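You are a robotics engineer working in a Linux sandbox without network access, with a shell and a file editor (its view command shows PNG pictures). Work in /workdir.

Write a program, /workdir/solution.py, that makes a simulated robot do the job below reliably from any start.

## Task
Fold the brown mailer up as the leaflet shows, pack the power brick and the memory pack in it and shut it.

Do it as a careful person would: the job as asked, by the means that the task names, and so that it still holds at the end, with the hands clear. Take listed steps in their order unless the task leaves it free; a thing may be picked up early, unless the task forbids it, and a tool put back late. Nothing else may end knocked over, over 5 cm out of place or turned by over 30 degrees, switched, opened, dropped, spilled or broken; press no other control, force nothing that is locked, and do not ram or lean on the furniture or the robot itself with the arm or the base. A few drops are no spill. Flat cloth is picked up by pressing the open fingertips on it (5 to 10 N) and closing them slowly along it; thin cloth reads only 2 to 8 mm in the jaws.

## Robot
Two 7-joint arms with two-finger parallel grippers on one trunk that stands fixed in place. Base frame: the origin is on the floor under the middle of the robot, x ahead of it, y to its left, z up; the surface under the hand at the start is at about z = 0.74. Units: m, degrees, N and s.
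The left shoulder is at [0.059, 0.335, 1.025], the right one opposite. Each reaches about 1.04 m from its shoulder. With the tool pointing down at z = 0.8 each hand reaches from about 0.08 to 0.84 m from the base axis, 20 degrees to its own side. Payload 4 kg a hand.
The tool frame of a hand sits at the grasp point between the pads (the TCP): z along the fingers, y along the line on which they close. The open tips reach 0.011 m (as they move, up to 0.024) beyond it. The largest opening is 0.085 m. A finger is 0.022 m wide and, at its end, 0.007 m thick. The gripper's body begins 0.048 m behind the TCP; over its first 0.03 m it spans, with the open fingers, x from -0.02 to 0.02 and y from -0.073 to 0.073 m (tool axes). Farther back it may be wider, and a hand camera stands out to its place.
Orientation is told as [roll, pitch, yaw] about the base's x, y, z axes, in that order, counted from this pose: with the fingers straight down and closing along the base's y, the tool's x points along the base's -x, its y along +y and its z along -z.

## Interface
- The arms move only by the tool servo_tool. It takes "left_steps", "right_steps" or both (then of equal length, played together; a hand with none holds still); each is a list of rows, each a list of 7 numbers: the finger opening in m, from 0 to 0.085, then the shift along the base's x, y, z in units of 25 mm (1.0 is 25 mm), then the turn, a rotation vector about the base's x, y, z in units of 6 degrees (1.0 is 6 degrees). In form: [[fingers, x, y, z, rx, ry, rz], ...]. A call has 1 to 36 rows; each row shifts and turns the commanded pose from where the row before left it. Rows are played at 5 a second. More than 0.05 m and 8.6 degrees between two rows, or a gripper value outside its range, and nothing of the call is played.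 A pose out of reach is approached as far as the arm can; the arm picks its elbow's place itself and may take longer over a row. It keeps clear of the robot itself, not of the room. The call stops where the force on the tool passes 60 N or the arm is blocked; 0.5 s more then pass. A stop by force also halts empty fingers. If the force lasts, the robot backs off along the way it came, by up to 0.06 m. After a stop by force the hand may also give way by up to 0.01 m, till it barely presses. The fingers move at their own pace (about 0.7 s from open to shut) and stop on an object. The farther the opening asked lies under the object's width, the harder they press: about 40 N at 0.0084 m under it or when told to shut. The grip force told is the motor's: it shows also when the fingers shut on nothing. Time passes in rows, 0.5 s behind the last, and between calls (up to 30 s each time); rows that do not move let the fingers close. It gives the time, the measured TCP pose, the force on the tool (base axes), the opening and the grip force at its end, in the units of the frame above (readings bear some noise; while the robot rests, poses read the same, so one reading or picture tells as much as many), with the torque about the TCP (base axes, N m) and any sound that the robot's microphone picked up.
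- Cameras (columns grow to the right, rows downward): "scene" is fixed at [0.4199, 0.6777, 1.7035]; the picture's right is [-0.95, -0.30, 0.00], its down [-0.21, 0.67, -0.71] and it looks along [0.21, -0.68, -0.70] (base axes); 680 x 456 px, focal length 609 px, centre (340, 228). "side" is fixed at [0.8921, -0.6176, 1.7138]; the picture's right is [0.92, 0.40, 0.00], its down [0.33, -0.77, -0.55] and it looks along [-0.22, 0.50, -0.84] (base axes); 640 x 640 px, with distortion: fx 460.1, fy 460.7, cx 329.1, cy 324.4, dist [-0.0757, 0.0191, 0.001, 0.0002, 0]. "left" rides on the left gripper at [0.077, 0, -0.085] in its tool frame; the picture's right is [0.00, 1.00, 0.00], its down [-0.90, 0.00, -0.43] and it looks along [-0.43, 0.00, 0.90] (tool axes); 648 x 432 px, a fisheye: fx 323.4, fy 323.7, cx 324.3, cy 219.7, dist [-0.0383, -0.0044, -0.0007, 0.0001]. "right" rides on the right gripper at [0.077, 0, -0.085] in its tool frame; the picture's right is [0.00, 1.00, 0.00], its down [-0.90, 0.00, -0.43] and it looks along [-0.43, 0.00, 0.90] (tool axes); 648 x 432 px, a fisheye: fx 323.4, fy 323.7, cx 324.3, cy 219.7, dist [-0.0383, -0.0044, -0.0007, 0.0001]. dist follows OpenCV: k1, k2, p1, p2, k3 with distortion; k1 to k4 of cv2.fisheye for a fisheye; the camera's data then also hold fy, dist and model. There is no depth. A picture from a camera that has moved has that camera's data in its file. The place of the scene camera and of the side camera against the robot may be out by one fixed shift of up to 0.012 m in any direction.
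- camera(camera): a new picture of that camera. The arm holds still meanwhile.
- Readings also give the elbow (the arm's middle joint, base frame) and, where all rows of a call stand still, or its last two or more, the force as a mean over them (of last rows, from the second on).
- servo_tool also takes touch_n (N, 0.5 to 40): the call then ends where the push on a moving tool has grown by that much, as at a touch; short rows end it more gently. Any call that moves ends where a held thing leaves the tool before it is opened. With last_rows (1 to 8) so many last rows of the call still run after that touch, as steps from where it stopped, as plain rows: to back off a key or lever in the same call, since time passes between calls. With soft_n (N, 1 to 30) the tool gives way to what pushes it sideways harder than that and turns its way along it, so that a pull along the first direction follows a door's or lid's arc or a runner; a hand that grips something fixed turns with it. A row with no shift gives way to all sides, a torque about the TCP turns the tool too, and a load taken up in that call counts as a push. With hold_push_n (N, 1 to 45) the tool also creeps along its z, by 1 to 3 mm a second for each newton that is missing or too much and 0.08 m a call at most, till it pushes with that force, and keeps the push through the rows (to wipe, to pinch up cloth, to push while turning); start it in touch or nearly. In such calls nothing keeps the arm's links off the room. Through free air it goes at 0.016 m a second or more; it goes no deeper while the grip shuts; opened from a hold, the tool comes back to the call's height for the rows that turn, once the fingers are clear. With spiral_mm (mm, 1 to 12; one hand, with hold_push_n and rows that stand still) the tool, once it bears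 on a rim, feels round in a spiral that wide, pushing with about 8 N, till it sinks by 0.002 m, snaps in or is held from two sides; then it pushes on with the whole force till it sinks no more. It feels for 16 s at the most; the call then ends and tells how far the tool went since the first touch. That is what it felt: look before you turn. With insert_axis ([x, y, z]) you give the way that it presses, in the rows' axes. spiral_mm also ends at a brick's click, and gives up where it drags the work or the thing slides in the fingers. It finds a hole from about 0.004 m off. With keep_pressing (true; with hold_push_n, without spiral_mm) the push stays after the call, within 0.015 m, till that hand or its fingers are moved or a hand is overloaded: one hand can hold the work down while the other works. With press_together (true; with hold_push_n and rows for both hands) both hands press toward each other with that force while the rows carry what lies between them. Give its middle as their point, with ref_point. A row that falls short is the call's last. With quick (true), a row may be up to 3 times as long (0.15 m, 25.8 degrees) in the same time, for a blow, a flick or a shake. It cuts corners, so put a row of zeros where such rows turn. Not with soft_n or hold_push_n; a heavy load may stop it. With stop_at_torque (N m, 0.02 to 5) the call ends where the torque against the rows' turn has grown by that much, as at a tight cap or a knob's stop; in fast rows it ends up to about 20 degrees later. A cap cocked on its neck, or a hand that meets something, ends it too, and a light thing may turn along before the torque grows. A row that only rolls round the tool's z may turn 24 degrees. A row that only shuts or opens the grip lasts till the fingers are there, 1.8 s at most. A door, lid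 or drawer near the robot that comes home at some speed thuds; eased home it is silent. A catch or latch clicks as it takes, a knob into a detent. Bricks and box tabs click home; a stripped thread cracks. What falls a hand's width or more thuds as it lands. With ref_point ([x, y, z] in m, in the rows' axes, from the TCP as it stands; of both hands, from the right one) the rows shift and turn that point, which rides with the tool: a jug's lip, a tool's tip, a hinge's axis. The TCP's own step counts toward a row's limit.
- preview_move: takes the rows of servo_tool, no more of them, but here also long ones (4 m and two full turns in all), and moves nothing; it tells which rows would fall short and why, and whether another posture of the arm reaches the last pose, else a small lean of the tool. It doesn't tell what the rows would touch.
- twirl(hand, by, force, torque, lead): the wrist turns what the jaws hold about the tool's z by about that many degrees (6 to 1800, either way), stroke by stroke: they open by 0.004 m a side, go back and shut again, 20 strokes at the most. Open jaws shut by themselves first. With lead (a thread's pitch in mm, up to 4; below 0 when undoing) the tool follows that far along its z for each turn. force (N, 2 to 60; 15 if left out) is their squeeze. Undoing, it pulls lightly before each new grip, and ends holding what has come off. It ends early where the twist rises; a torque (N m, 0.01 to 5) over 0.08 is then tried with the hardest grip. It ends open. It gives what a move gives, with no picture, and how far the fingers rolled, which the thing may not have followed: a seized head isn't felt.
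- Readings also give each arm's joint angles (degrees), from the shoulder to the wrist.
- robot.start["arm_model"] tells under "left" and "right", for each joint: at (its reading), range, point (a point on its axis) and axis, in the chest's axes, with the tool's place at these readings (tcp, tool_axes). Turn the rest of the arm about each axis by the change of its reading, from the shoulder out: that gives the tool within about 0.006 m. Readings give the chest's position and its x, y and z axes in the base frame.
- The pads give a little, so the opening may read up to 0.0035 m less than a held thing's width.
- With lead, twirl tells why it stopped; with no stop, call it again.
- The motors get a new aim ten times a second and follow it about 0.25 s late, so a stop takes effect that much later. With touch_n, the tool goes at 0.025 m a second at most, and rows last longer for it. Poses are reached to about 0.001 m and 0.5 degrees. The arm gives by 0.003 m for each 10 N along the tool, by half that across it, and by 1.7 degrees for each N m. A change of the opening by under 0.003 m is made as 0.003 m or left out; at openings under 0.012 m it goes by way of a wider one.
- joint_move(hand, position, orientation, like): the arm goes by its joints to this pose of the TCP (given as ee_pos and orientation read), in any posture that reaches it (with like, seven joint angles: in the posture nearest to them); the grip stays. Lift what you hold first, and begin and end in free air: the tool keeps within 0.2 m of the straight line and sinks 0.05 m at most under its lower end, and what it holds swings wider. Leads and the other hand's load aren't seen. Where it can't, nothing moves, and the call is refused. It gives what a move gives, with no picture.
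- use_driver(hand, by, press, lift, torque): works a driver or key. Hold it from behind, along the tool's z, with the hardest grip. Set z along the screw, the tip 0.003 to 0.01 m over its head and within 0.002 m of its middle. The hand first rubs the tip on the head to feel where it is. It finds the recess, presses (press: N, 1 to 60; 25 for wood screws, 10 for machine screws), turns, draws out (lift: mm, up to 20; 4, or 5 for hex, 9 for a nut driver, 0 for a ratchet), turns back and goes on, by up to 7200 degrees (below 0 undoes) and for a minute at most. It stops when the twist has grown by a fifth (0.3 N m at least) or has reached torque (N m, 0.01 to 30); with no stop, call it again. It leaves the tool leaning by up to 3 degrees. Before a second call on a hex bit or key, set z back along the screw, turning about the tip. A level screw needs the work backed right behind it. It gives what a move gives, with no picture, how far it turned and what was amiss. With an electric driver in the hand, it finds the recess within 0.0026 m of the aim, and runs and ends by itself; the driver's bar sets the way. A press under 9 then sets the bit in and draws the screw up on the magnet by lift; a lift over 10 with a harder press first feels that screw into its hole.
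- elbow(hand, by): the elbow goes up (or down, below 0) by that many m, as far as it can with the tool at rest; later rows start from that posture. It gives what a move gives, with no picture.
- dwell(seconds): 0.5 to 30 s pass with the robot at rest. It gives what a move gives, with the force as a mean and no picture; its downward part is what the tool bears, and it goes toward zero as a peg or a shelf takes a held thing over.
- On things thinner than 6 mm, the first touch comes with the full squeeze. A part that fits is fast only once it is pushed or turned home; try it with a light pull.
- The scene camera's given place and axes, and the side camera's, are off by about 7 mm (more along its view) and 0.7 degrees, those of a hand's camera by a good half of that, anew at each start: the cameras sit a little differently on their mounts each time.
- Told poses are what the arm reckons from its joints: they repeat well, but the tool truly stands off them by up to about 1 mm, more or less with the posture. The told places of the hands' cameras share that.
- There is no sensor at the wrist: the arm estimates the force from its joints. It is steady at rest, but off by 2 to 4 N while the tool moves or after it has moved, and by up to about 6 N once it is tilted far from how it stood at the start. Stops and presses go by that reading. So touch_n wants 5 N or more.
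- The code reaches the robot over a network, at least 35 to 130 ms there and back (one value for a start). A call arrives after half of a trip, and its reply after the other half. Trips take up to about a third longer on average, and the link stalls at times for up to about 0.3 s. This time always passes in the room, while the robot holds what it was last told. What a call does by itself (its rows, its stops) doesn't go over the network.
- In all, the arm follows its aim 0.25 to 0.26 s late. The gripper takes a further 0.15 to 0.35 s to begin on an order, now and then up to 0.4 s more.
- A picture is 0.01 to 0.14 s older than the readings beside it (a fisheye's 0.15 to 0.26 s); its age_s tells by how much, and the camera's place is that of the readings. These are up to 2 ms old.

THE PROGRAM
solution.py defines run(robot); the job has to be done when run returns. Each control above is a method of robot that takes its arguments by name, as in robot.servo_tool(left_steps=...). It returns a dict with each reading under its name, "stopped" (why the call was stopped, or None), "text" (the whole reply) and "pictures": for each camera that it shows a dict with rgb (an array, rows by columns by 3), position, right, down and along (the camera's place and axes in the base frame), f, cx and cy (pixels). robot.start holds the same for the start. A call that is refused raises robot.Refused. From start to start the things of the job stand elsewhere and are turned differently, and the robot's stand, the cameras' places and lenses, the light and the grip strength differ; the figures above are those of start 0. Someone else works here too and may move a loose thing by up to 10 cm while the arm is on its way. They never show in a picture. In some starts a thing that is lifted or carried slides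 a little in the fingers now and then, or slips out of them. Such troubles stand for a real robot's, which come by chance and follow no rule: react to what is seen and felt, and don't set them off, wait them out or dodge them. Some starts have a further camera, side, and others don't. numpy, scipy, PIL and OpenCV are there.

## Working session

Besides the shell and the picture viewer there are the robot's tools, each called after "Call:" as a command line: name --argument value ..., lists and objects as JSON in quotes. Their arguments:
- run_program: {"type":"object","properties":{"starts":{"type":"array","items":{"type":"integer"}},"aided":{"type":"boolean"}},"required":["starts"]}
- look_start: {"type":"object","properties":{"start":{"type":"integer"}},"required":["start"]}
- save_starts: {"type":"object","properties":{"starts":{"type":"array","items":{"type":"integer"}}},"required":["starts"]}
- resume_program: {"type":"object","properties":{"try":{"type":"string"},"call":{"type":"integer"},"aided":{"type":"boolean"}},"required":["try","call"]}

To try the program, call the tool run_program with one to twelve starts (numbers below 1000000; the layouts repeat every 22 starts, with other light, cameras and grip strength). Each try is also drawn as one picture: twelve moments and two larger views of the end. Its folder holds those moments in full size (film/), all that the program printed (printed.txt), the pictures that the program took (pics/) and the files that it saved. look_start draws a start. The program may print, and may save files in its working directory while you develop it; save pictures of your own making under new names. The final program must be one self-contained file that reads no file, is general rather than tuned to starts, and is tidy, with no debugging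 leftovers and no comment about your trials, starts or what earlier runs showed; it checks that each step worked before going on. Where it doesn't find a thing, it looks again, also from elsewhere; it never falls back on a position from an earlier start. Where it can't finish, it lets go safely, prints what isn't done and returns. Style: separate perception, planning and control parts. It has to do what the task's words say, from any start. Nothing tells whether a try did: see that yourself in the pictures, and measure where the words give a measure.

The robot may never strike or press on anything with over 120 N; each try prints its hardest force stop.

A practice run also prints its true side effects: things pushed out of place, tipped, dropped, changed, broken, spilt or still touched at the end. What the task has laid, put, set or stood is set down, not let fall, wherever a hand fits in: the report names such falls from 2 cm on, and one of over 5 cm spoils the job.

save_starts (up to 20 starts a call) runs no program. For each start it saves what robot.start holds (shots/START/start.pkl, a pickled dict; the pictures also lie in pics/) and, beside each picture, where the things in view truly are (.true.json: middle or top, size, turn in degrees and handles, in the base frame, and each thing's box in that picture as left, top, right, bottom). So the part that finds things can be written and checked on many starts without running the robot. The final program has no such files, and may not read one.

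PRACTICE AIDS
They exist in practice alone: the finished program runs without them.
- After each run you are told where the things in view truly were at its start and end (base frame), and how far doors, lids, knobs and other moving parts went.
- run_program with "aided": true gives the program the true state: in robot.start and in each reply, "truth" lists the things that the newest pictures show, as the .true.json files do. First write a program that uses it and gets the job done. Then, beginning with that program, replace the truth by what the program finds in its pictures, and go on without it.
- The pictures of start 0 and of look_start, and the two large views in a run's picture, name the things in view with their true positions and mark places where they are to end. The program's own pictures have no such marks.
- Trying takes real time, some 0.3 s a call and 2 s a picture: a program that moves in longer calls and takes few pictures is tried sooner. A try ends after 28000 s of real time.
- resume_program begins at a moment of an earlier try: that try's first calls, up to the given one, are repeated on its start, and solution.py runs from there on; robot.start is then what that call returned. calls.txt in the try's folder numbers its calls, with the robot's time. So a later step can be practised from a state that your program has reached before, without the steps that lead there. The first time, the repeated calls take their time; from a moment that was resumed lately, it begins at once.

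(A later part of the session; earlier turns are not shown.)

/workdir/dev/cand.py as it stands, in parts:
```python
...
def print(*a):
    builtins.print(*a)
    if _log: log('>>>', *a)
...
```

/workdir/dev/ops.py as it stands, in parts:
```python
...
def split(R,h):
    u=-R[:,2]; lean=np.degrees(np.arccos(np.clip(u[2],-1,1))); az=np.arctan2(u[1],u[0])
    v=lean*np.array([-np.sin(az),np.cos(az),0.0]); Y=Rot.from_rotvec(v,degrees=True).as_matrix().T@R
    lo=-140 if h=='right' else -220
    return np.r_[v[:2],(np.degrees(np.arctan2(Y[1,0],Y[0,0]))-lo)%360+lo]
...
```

View /workdir/runs/132_start190/film.png

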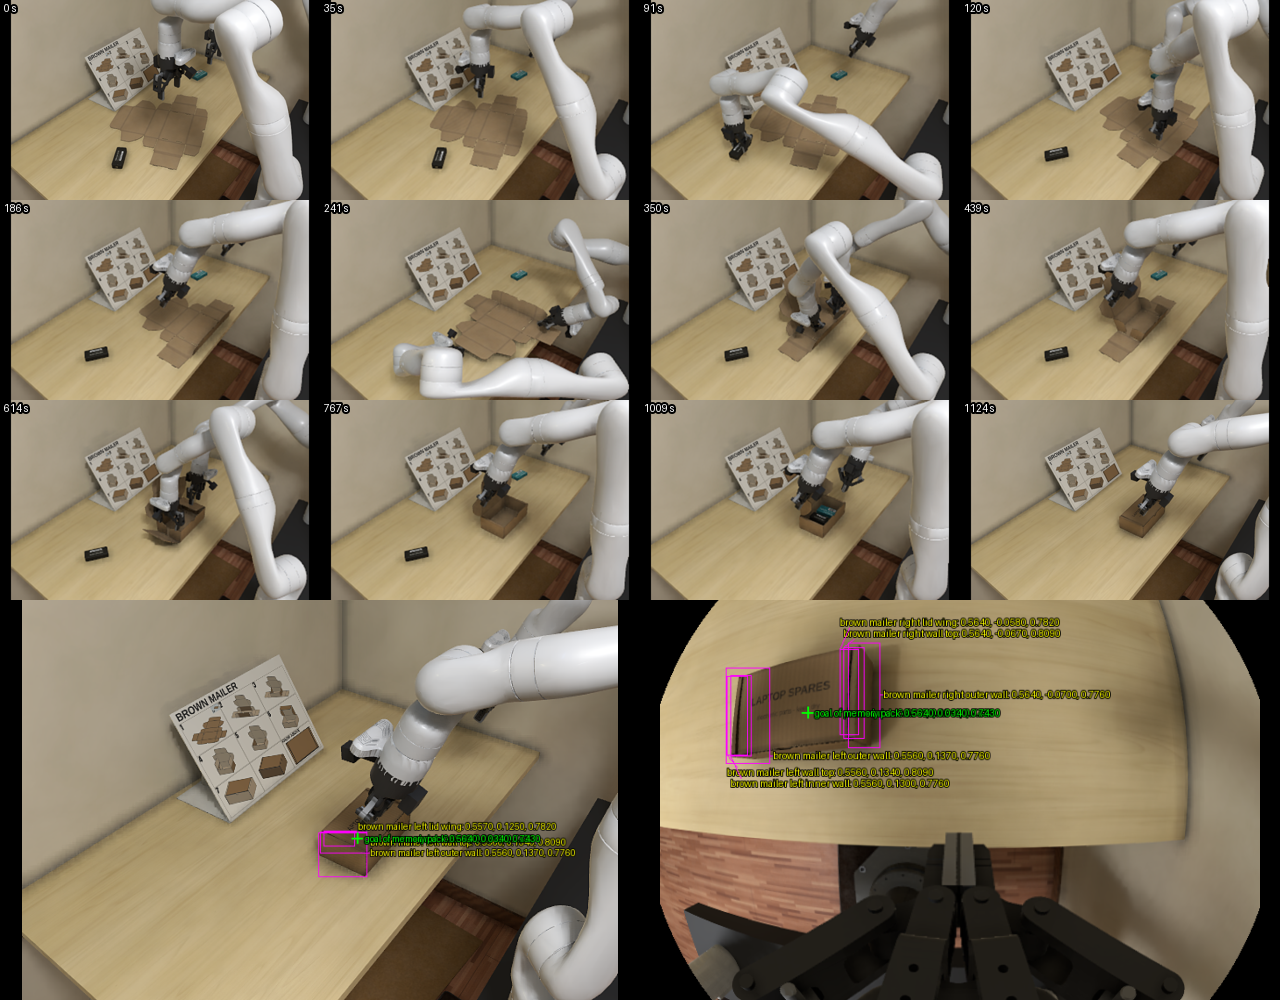

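View /workdir/runs/132_start193/film.png

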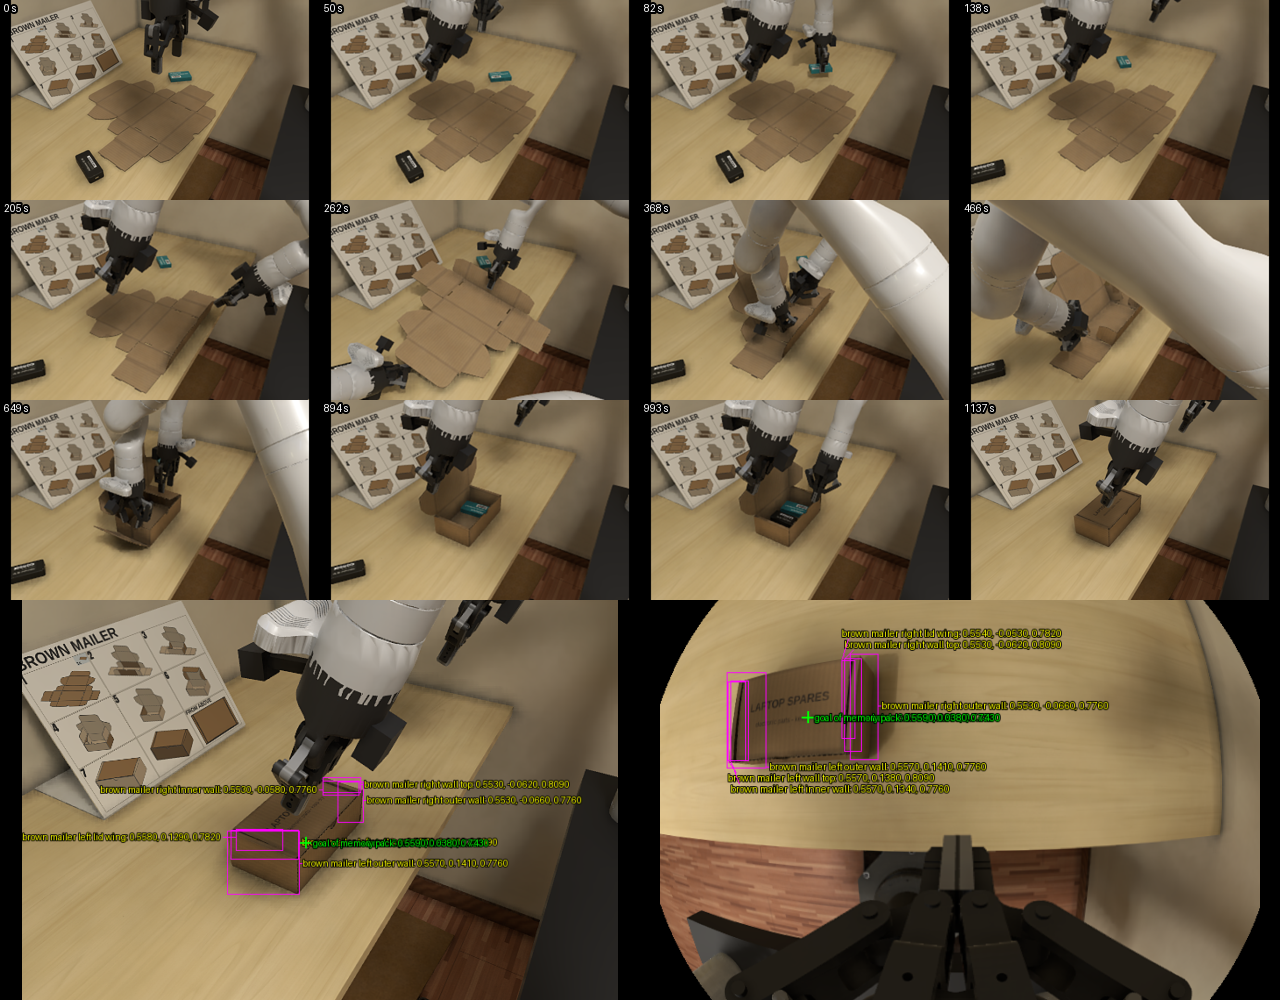

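```bash
cd /workdir && python3 - <<'EOF'
import glob, json
from PIL import Image, ImageDraw
for s in (190,193):
    fs=sorted(glob.glob(f'runs/132_start{s}/pics/*.png'))
    print(s,[f.split('/')[-1][:-4] for f in fs])
EOF
sed -n '/def pack/,/def fold_wing/p' solution.py | head -120; grep -n "def carry\|def fetch\|def pick\|def put\|def move_item\|def clear" solution.py
```

```text
190 ['000_left', '000_right', '000_scene', '000_side', '005_left', '006_right', '008_left', '011_right', '016_left', '018_left', '022_left', '028_right', '030_right', '034_right', '040_left', '055_left', '056_right', '065_left', '066_right', '074_right', '088_left', '089_right', '103_left', '104_right', '133_left', '134_right', '147_left', '148_right', '155_right', '173_left', '174_right', '179_left', '196_left', '197_right', '224_left', '225_right', '252_left', '253_right', '259_right', '305_left', '306_right', '312_left', '334_left', '335_right', '348_left', '349_right', '352_right', '359_left', '360_right', '362_right', '370_right', '379_left', '380_right', '390_left', '391_right', '393_left', '399_left', '409_left', '410_right', '415_right', '425_left', '426_right', '435_left', '436_right', '441_left', '452_left', '453_right', '458_right', '472_left', '473_right', '478_right', '492_left', '493_right']
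193 ['000_left', '000_right', '000_scene', '000_side', '005_left', '006_right', '008_left', '011_right', '016_left', '018_left', '022_left', '028_right', '030_right', '034_right', '040_right', '053_left', '054_right', '057_left', '072_left', '073_right', '081_left', '082_right', '090_right', '104_left', '105_right', '119_left', '120_right', '149_left', '150_right', '163_left', '164_right', '171_right', '188_left', '189_right', '195_left', '212_left', '213_right', '238_left', '239_right', '266_left', '267_right', '274_right', '319_left', '320_right', '327_left', '348_left', '349_right', '351_right', '358_right', '365_left', '366_right', '369_right', '375_right', '385_left', '386_right', '396_left', '397_right', '399_left', '405_left', '414_left', '415_right', '421_right', '431_left', '432_right', '438_left', '448_left', '449_right', '454_right', '468_left', '469_right', '474_right', '487_left', '488_right']
def packing_frame(table):
    """Both hands reach the box and its standing lid."""
    return Frame(min(max(550, table.front + 100), table.back - 220), 35, -90)


def work_frame(table):
    """The right arm has room to get under the side wall."""
    frame = packing_frame(table)
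    return Frame(frame.x, max(frame.y, table.right + 660), frame.yaw)


def nook_pose(hand, frame, nook, heading=0, play=0, z=0):
    """Shut fingers in an inward corner of the blank's outline; far out, they lean over it."""
    corner, signs = nook
    place, inward = (*(corner + play) * signs, z), -np.array([*signs, 0])
    reach = np.linalg.norm((frame.point(place) - SHOULDER[hand])[:2])
    attitude = frame.attitude(heading, np.interp(reach, (630, 760), (0, 26)), bearing(inward))
    to_corner = np.sign(frame.vector(inward) @ attitude) * (11, 7, 0)
    return frame.tip(place, attitude).shifted(-attitude @ to_corner)


def slide_frame(start, goal, detour, shift_part, turn_part):
    """Part of the way, with the blank's middle bowed away from the robot by up to `detour`."""
    first, last = start.point(BLANK_MIDDLE), goal.point(BLANK_MIDDLE)
    turned = Frame(0, 0, start.toward(goal, turn_part).yaw)
    x, y, _ = first + (last - first) * shift_part - turned.vector(BLANK_MIDDLE)
    return Frame(x + detour * sin(180 * shift_part), y, turned.yaw)


def nooks_usable(frame, nooks, table):
    poses = [nook_pose(hand, frame, nooks[hand]) for hand in HANDS]
    left, right = (pose.point for pose in poses)
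    reach = [np.linalg.norm(wrist_from_shoulder(*pair)) for pair in zip(HANDS, poses)]
    return (left[1] - right[1] > 100 and 290 < min(reach) and max(reach) < 695
            and min(left[0], right[0]) > table.front + 4 and right[1] > table.right + 130)


def plan_slide(start, goal, table):
    for detour in (0, 35, 70, 110):
        strokes = fewest_strokes(start, goal, detour, table)
        if strokes:
            return strokes
    raise Trouble("the blank is out of reach")


def fewest_strokes(start, goal, detour, table, cells=12):
    """The strokes from `start` to `goal`, each as (nooks, frames on the way); None if none do.

    The search runs on a grid of how much of the shift and of the turn is done.
    """
    choices = [dict(zip(HANDS, pair[::order])) for pair in NOOK_PAIRS for order in (1, -1)]
    outline = np.vstack([panel.outline for panel in PANELS.values()])
    outline = np.c_[outline, np.zeros(len(outline))]
    deepest = max(table.back - 20, start.point(outline)[:, 0].max() + 3)
    parts = np.linspace(0, 1, cells + 1)
    frames = [[slide_frame(start, goal, detour, a, b) for b in parts] for a in parts]
    clear = np.array([[frame.point(outline)[:, 0].max() < deepest for frame in row]
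                      for row in frames])
    usable = [clear & [[nooks_usable(frame, nooks, table) for frame in row] for row in frames]
              for nooks in choices]
    best = {(0, 0): (0.0, [])}
    nodes = list(np.ndindex(cells + 1, cells + 1))
    for node in nodes:
        for index, nooks in enumerate(choices):
            if node not in best or not usable[index][node]:
                continue
            precise = all(corner is SIDE_NOOK for corner, _ in nooks.values())
            for end in nodes:
                cost = best[node][0] + (1.0 if precise else 1.2) + 0.05 * (2 - sum(end) / cells)
                if end[0] < node[0] or end[1] < node[1] or cost >= best.get(end, (np.inf,))[0]:
                    continue
                line = np.linspace(node, end, cells + 1)
                if usable[index][tuple(np.rint(line).astype(int).T)].all():
                    best[end] = (cost, best[node][1] + [(nooks, line / cells)])
    if (cells, cells) not in best:
        return None
    return [(nooks, [slide_frame(start, goal, detour, *part) for part in line])
            for nooks, line in best[cells, cells][1]]


def plan_stroke(mailer, nooks, frames):
    halfway = frames[len(frames) // 2]
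    headings = {}
    for hand, nook in nooks.items():
        easy = bearing(wrist_from_shoulder(hand, nook_pose(hand, halfway, nook)))
        headings[hand] = 90 * round((easy - 30 * SIDE[hand] - halfway.yaw) / 90)

    def both(*places):
        return {hand: [nook_pose(hand, frame, nook, headings[hand], play, z)
                       for frame, play, z in places] for hand, nook in nooks.items()}

    first, last, low = mailer.frame, frames[-1], -1.2
    return [Move(both((first, 8, 130), (first, 8, 8)), settle=1, travel=True),
            Move(both((first, 8, low), (first, 1.2, low)), stride=5),
            Move(both(*[(frame, 1.2, low) for frame in frames]), stride=12, turn=3, settle=1),
            Move(both((last, 6, low), (last, 6, 40), (last, 6, 130)), stride=25)]


# ======================================================================================
# Planning: folds
# ======================================================================================

def hold_down(mailer, hand, x, y, attitude, z=None, above=130):
    """Steps that pin the mailer to the table; by default on a panel that lies flat."""
    if z is None:
        z = 3 + 11 * abs(attitude[2, 0]) + 7 * abs(attitude[2, 1])
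    pose = mailer.frame.tip((x, y, z), attitude)
    return [travel(hand, pose.raised(above), pose.raised(12)), Press(hand, pose)]


def against(frame, attitude, point, normal, depth=0):
    """Shut fingers touching a face from outside, with their end or with its last `depth` mm."""
    corners = [(x, y, -z) for x in (-11, 11) for y in (-7, 7) for z in (0, depth)]
    standoff = -(np.array(corners) @ attitude.T @ frame.vector(normal)).min()
    return frame.tip(point + normal * standoff, attitude)


def scheduled(table, angle):
    """The row of a table for an angle between those in its first column."""
    columns = np.array(table, float).T
1695:def pick_up(item, hand, grip, lift, opening=80):
2074:    def carry_out(self, plan, subject, look_again):
2229:    def put_in(self, item, x):
```

```bash
cd /workdir && python3 - <<'EOF'
from PIL import Image, ImageDraw
sel=[(190,'349_right'),(190,'352_right'),(190,'360_right'),(190,'362_right'),(190,'370_right'),(190,'380_right'),
     (193,'034_right'),(193,'040_right'),(193,'054_right'),(193,'351_right'),(193,'358_right'),(193,'366_right'),(193,'369_right'),(193,'375_right'),(193,'386_right')]
M=Image.new('RGB',(432*3,288*5))
for i,(s,n) in enumerate(sel):
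    t=Image.open(f'runs/132_start{s}/pics/{n}.png').convert('RGB').resize((432,288),Image.LANCZOS)
    ImageDraw.Draw(t).text((4,4),f'{s} {n}',fill=(255,255,0))
    M.paste(t,(432*(i%3),288*(i//3)))
M.save('view/retry132.png')
EOF
sed -n 2205,2284p solution.py; sed -n '305,335p' runs/132_start190/calls.txt | tr '\n' ';'; echo; sed -n '303,340p' runs/132_start193/calls.txt | tr '\n' ';'
```

```text
    def roll_side_wall(self, hand):
        """A wall is home if it stands and both tabs have clicked, or if it keeps looking so."""
        wall = {f"{hand} outer": 90, f"{hand} top": 92, f"{hand} inner": 87}
        clicks, looks_home = self.arms.clicks, 0
        for _ in range(2 * TRIES):
            self.bring_to_work()
            self.work_on_mailer(partial(plan_inner_wall, hand=hand),
                                {**wall, "front": 90, "back": 90})
            off = max(abs(self.mailer.angle(panel) - angle) for panel, angle in wall.items())
            stands = self.mailer.angle(f"{hand} outer") > 80
            looks_home = looks_home + 1 if stands and off < 28 else 0
            if stands and self.arms.clicks >= clicks + 2 or looks_home == TRIES:
                self.mailer = self.mailer.folded(wall)
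                return
        raise Trouble(f"the {hand} side wall did not stay folded")

    def make_room(self, item):
        """Move the box away from an item that lies too close to it, and lay the item aside."""
        frame, gap = self.mailer.frame, self.mailer.frame.y - item.frame.y
        if abs(gap) < 230:
            self.bring(Frame(frame.x, frame.y + np.sign(gap) * min(200, 280 - abs(gap)), frame.yaw))
        self.lay_aside(self.find(item), packing_ground(self.table))

    def put_in(self, item, x):
        """An item that is lost on the way is taken up again; one that lies askew is laid anew."""
        seen_inside = 0
        for _ in range(PICKS):
            self.bring_to_packing()
            item = self.find(item)
            inside = in_box(item, self.mailer)
            seen_inside += inside
            if stowed(item, self.mailer) or seen_inside > TRIES:
                return item
            plans = [partial(plan_packing, mailer=self.mailer, x=x, heading=heading, lean=lean)
                     for lean in (18, 28) for heading in (0, 180)]
            if not self.work_on_item(item, plans) and not inside:
                self.make_room(item)
        raise Trouble(f"the {item.name} did not get into the box")

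    def pack(self):
        self.bring(packing_frame(self.table), 18)
        memory = self.put_in(MEMORY, 16)
        for _ in range(TRIES):
            if self.mailer.frame.local(memory.corners())[:, 0].min() < 16:
                self.work_on_mailer(partial(plan_nudge, memory, x=49))
                memory = self.find(memory)
        self.put_in(BRICK, -16)

    def fold_wings(self):
        for hand in HANDS[::-1]:
            self.fold(partial(plan_wing, hand=hand), self.bring_to_packing,
                      {f"{hand} wing": 91}, {f"{hand} wing": 84})

    def shut(self):
        """The lid is checked from the front, where a flap that was left outside would show."""
        self.fold(plan_flap, self.bring_to_packing, {"flap": 62}, {"flap": 45})
        for _ in range(TRIES + 1):
            self.bring_to_packing()
            self.carry_out(plan_lid, self.mailer, self.check_mailer)
            self.look({"lid": 90, "flap": 90}, nearer=90)
            if self.mailer.angle("lid") >= 86 and tucked_in(self.mailer):
                return
        raise Trouble("the lid did not stay shut")


def run(robot):
    """Do the stages in order; whatever stops one, the hands let go and move clear."""
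    job = Job(robot)
    stages = job.stages()
    for index, (_, stage) in enumerate(stages):
        try:
            stage()
        except Exception as trouble:
            print(f"Stopped: {trouble}. Not done: {', '.join(name for name, _ in stages[index:])}.")
            with suppress(Trouble, robot.Refused):
                job.arms.withdraw()
                job.rest()
            return
    print("The mailer is folded, packed and shut.")
305 766.8 s camera;306 772.5 s joint_move;307 777.3 s servo_tool;308 777.4 s camera;309 779.2 s servo_tool;310 781.8 s servo_tool;311 783.2 s servo_tool;312 784.8 s servo_tool;313 786.2 s servo_tool;314 790.8 s servo_tool;315 790.9 s camera;316 791.0 s camera;317 798.6 s servo_tool;318 798.7 s camera;319 800.5 s servo_tool;320 802.9 s servo_tool;321 803.9 s servo_tool;322 804.7 s servo_tool;323 812.5 s servo_tool;324 816.7 s servo_tool;325 816.8 s camera;326 820.0 s servo_tool;327 821.4 s servo_tool;328 822.6 s servo_tool;329 824.5 s servo_tool;330 826.5 s servo_tool;331 827.9 s servo_tool;332 835.7 s servo_tool;333 837.3 s servo_tool;334 837.4 s camera;335 837.5 s camera;
303 787.8 s camera;304 788.0 s camera;305 801.9 s servo_tool;306 802.1 s camera;307 803.9 s servo_tool;308 806.2 s servo_tool;309 807.2 s servo_tool;310 808.1 s servo_tool;311 811.0 s servo_tool;312 811.1 s camera;313 812.7 s servo_tool;314 814.2 s servo_tool;315 815.8 s servo_tool;316 817.3 s servo_tool;317 825.3 s servo_tool;318 826.5 s servo_tool;319 826.7 s camera;320 826.9 s camera;321 836.6 s servo_tool;322 837.9 s servo_tool;323 838.0 s camera;324 839.9 s servo_tool;325 842.2 s servo_tool;326 843.4 s servo_tool;327 844.6 s servo_tool;328 845.9 s servo_tool;329 846.0 s camera;330 848.7 s servo_tool;331 850.1 s servo_tool;332 851.4 s servo_tool;333 853.5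 s servo_tool;334 855.4 s servo_tool;335 856.9 s servo_tool;336 864.8 s servo_tool;337 866.5 s servo_tool;338 866.6 s camera;339 866.8 s camera;340 876.4 s servo_tool;
```

View /workdir/view/retry132.png

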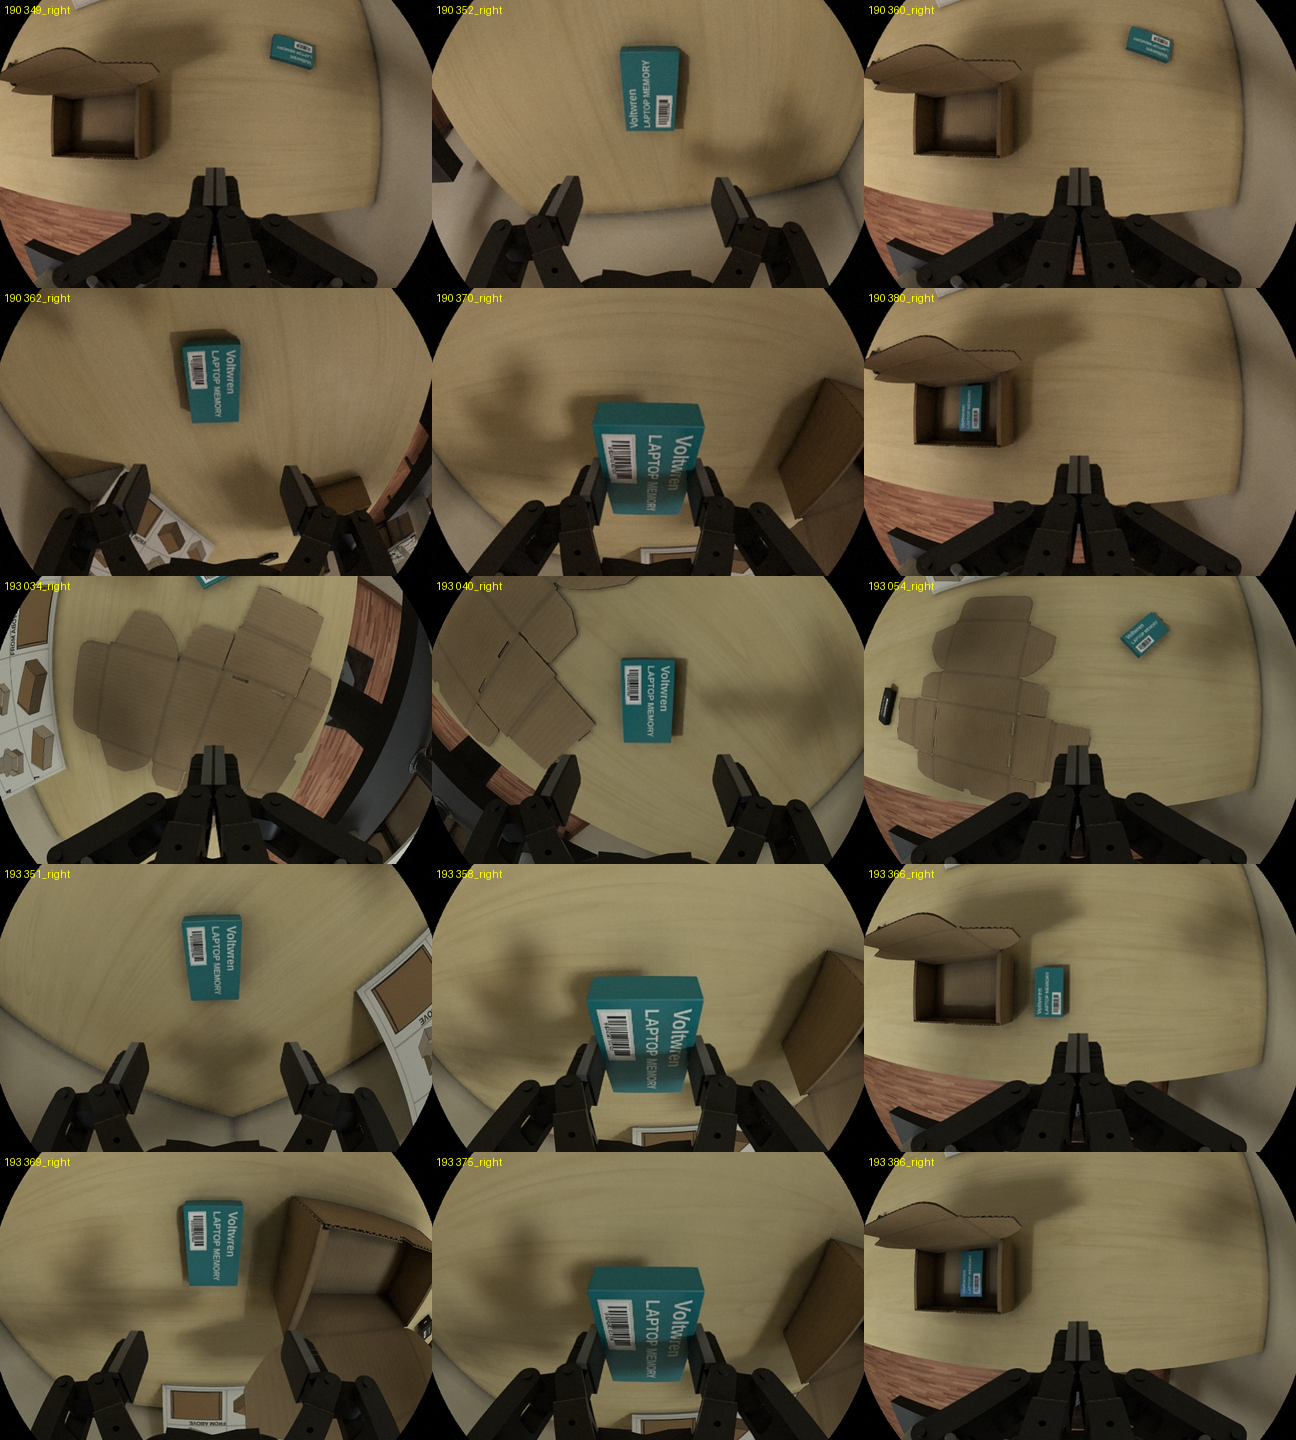

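```bash
cd /workdir && python3 -m py_compile solution.py && cmp solution.py runs/132_start193/solution.py && cmp solution.py runs/131_start172/solution.py && echo "identical to the tried file"; grep -n "^import\|^from" solution.py; grep -nE "open\(|pickle|truth|\.save\(|imwrite|imread|np\.load" solution.py; rm -rf __pycache__
```

```text
identical to the tried file
9:import re
10:from contextlib import suppress
11:from functools import partial
12:from typing import NamedTuple
14:import cv2
15:import numpy as np
16:from scipy import ndimage
17:from scipy.spatial import cKDTree
18:from scipy.spatial.transform import Rotation
```

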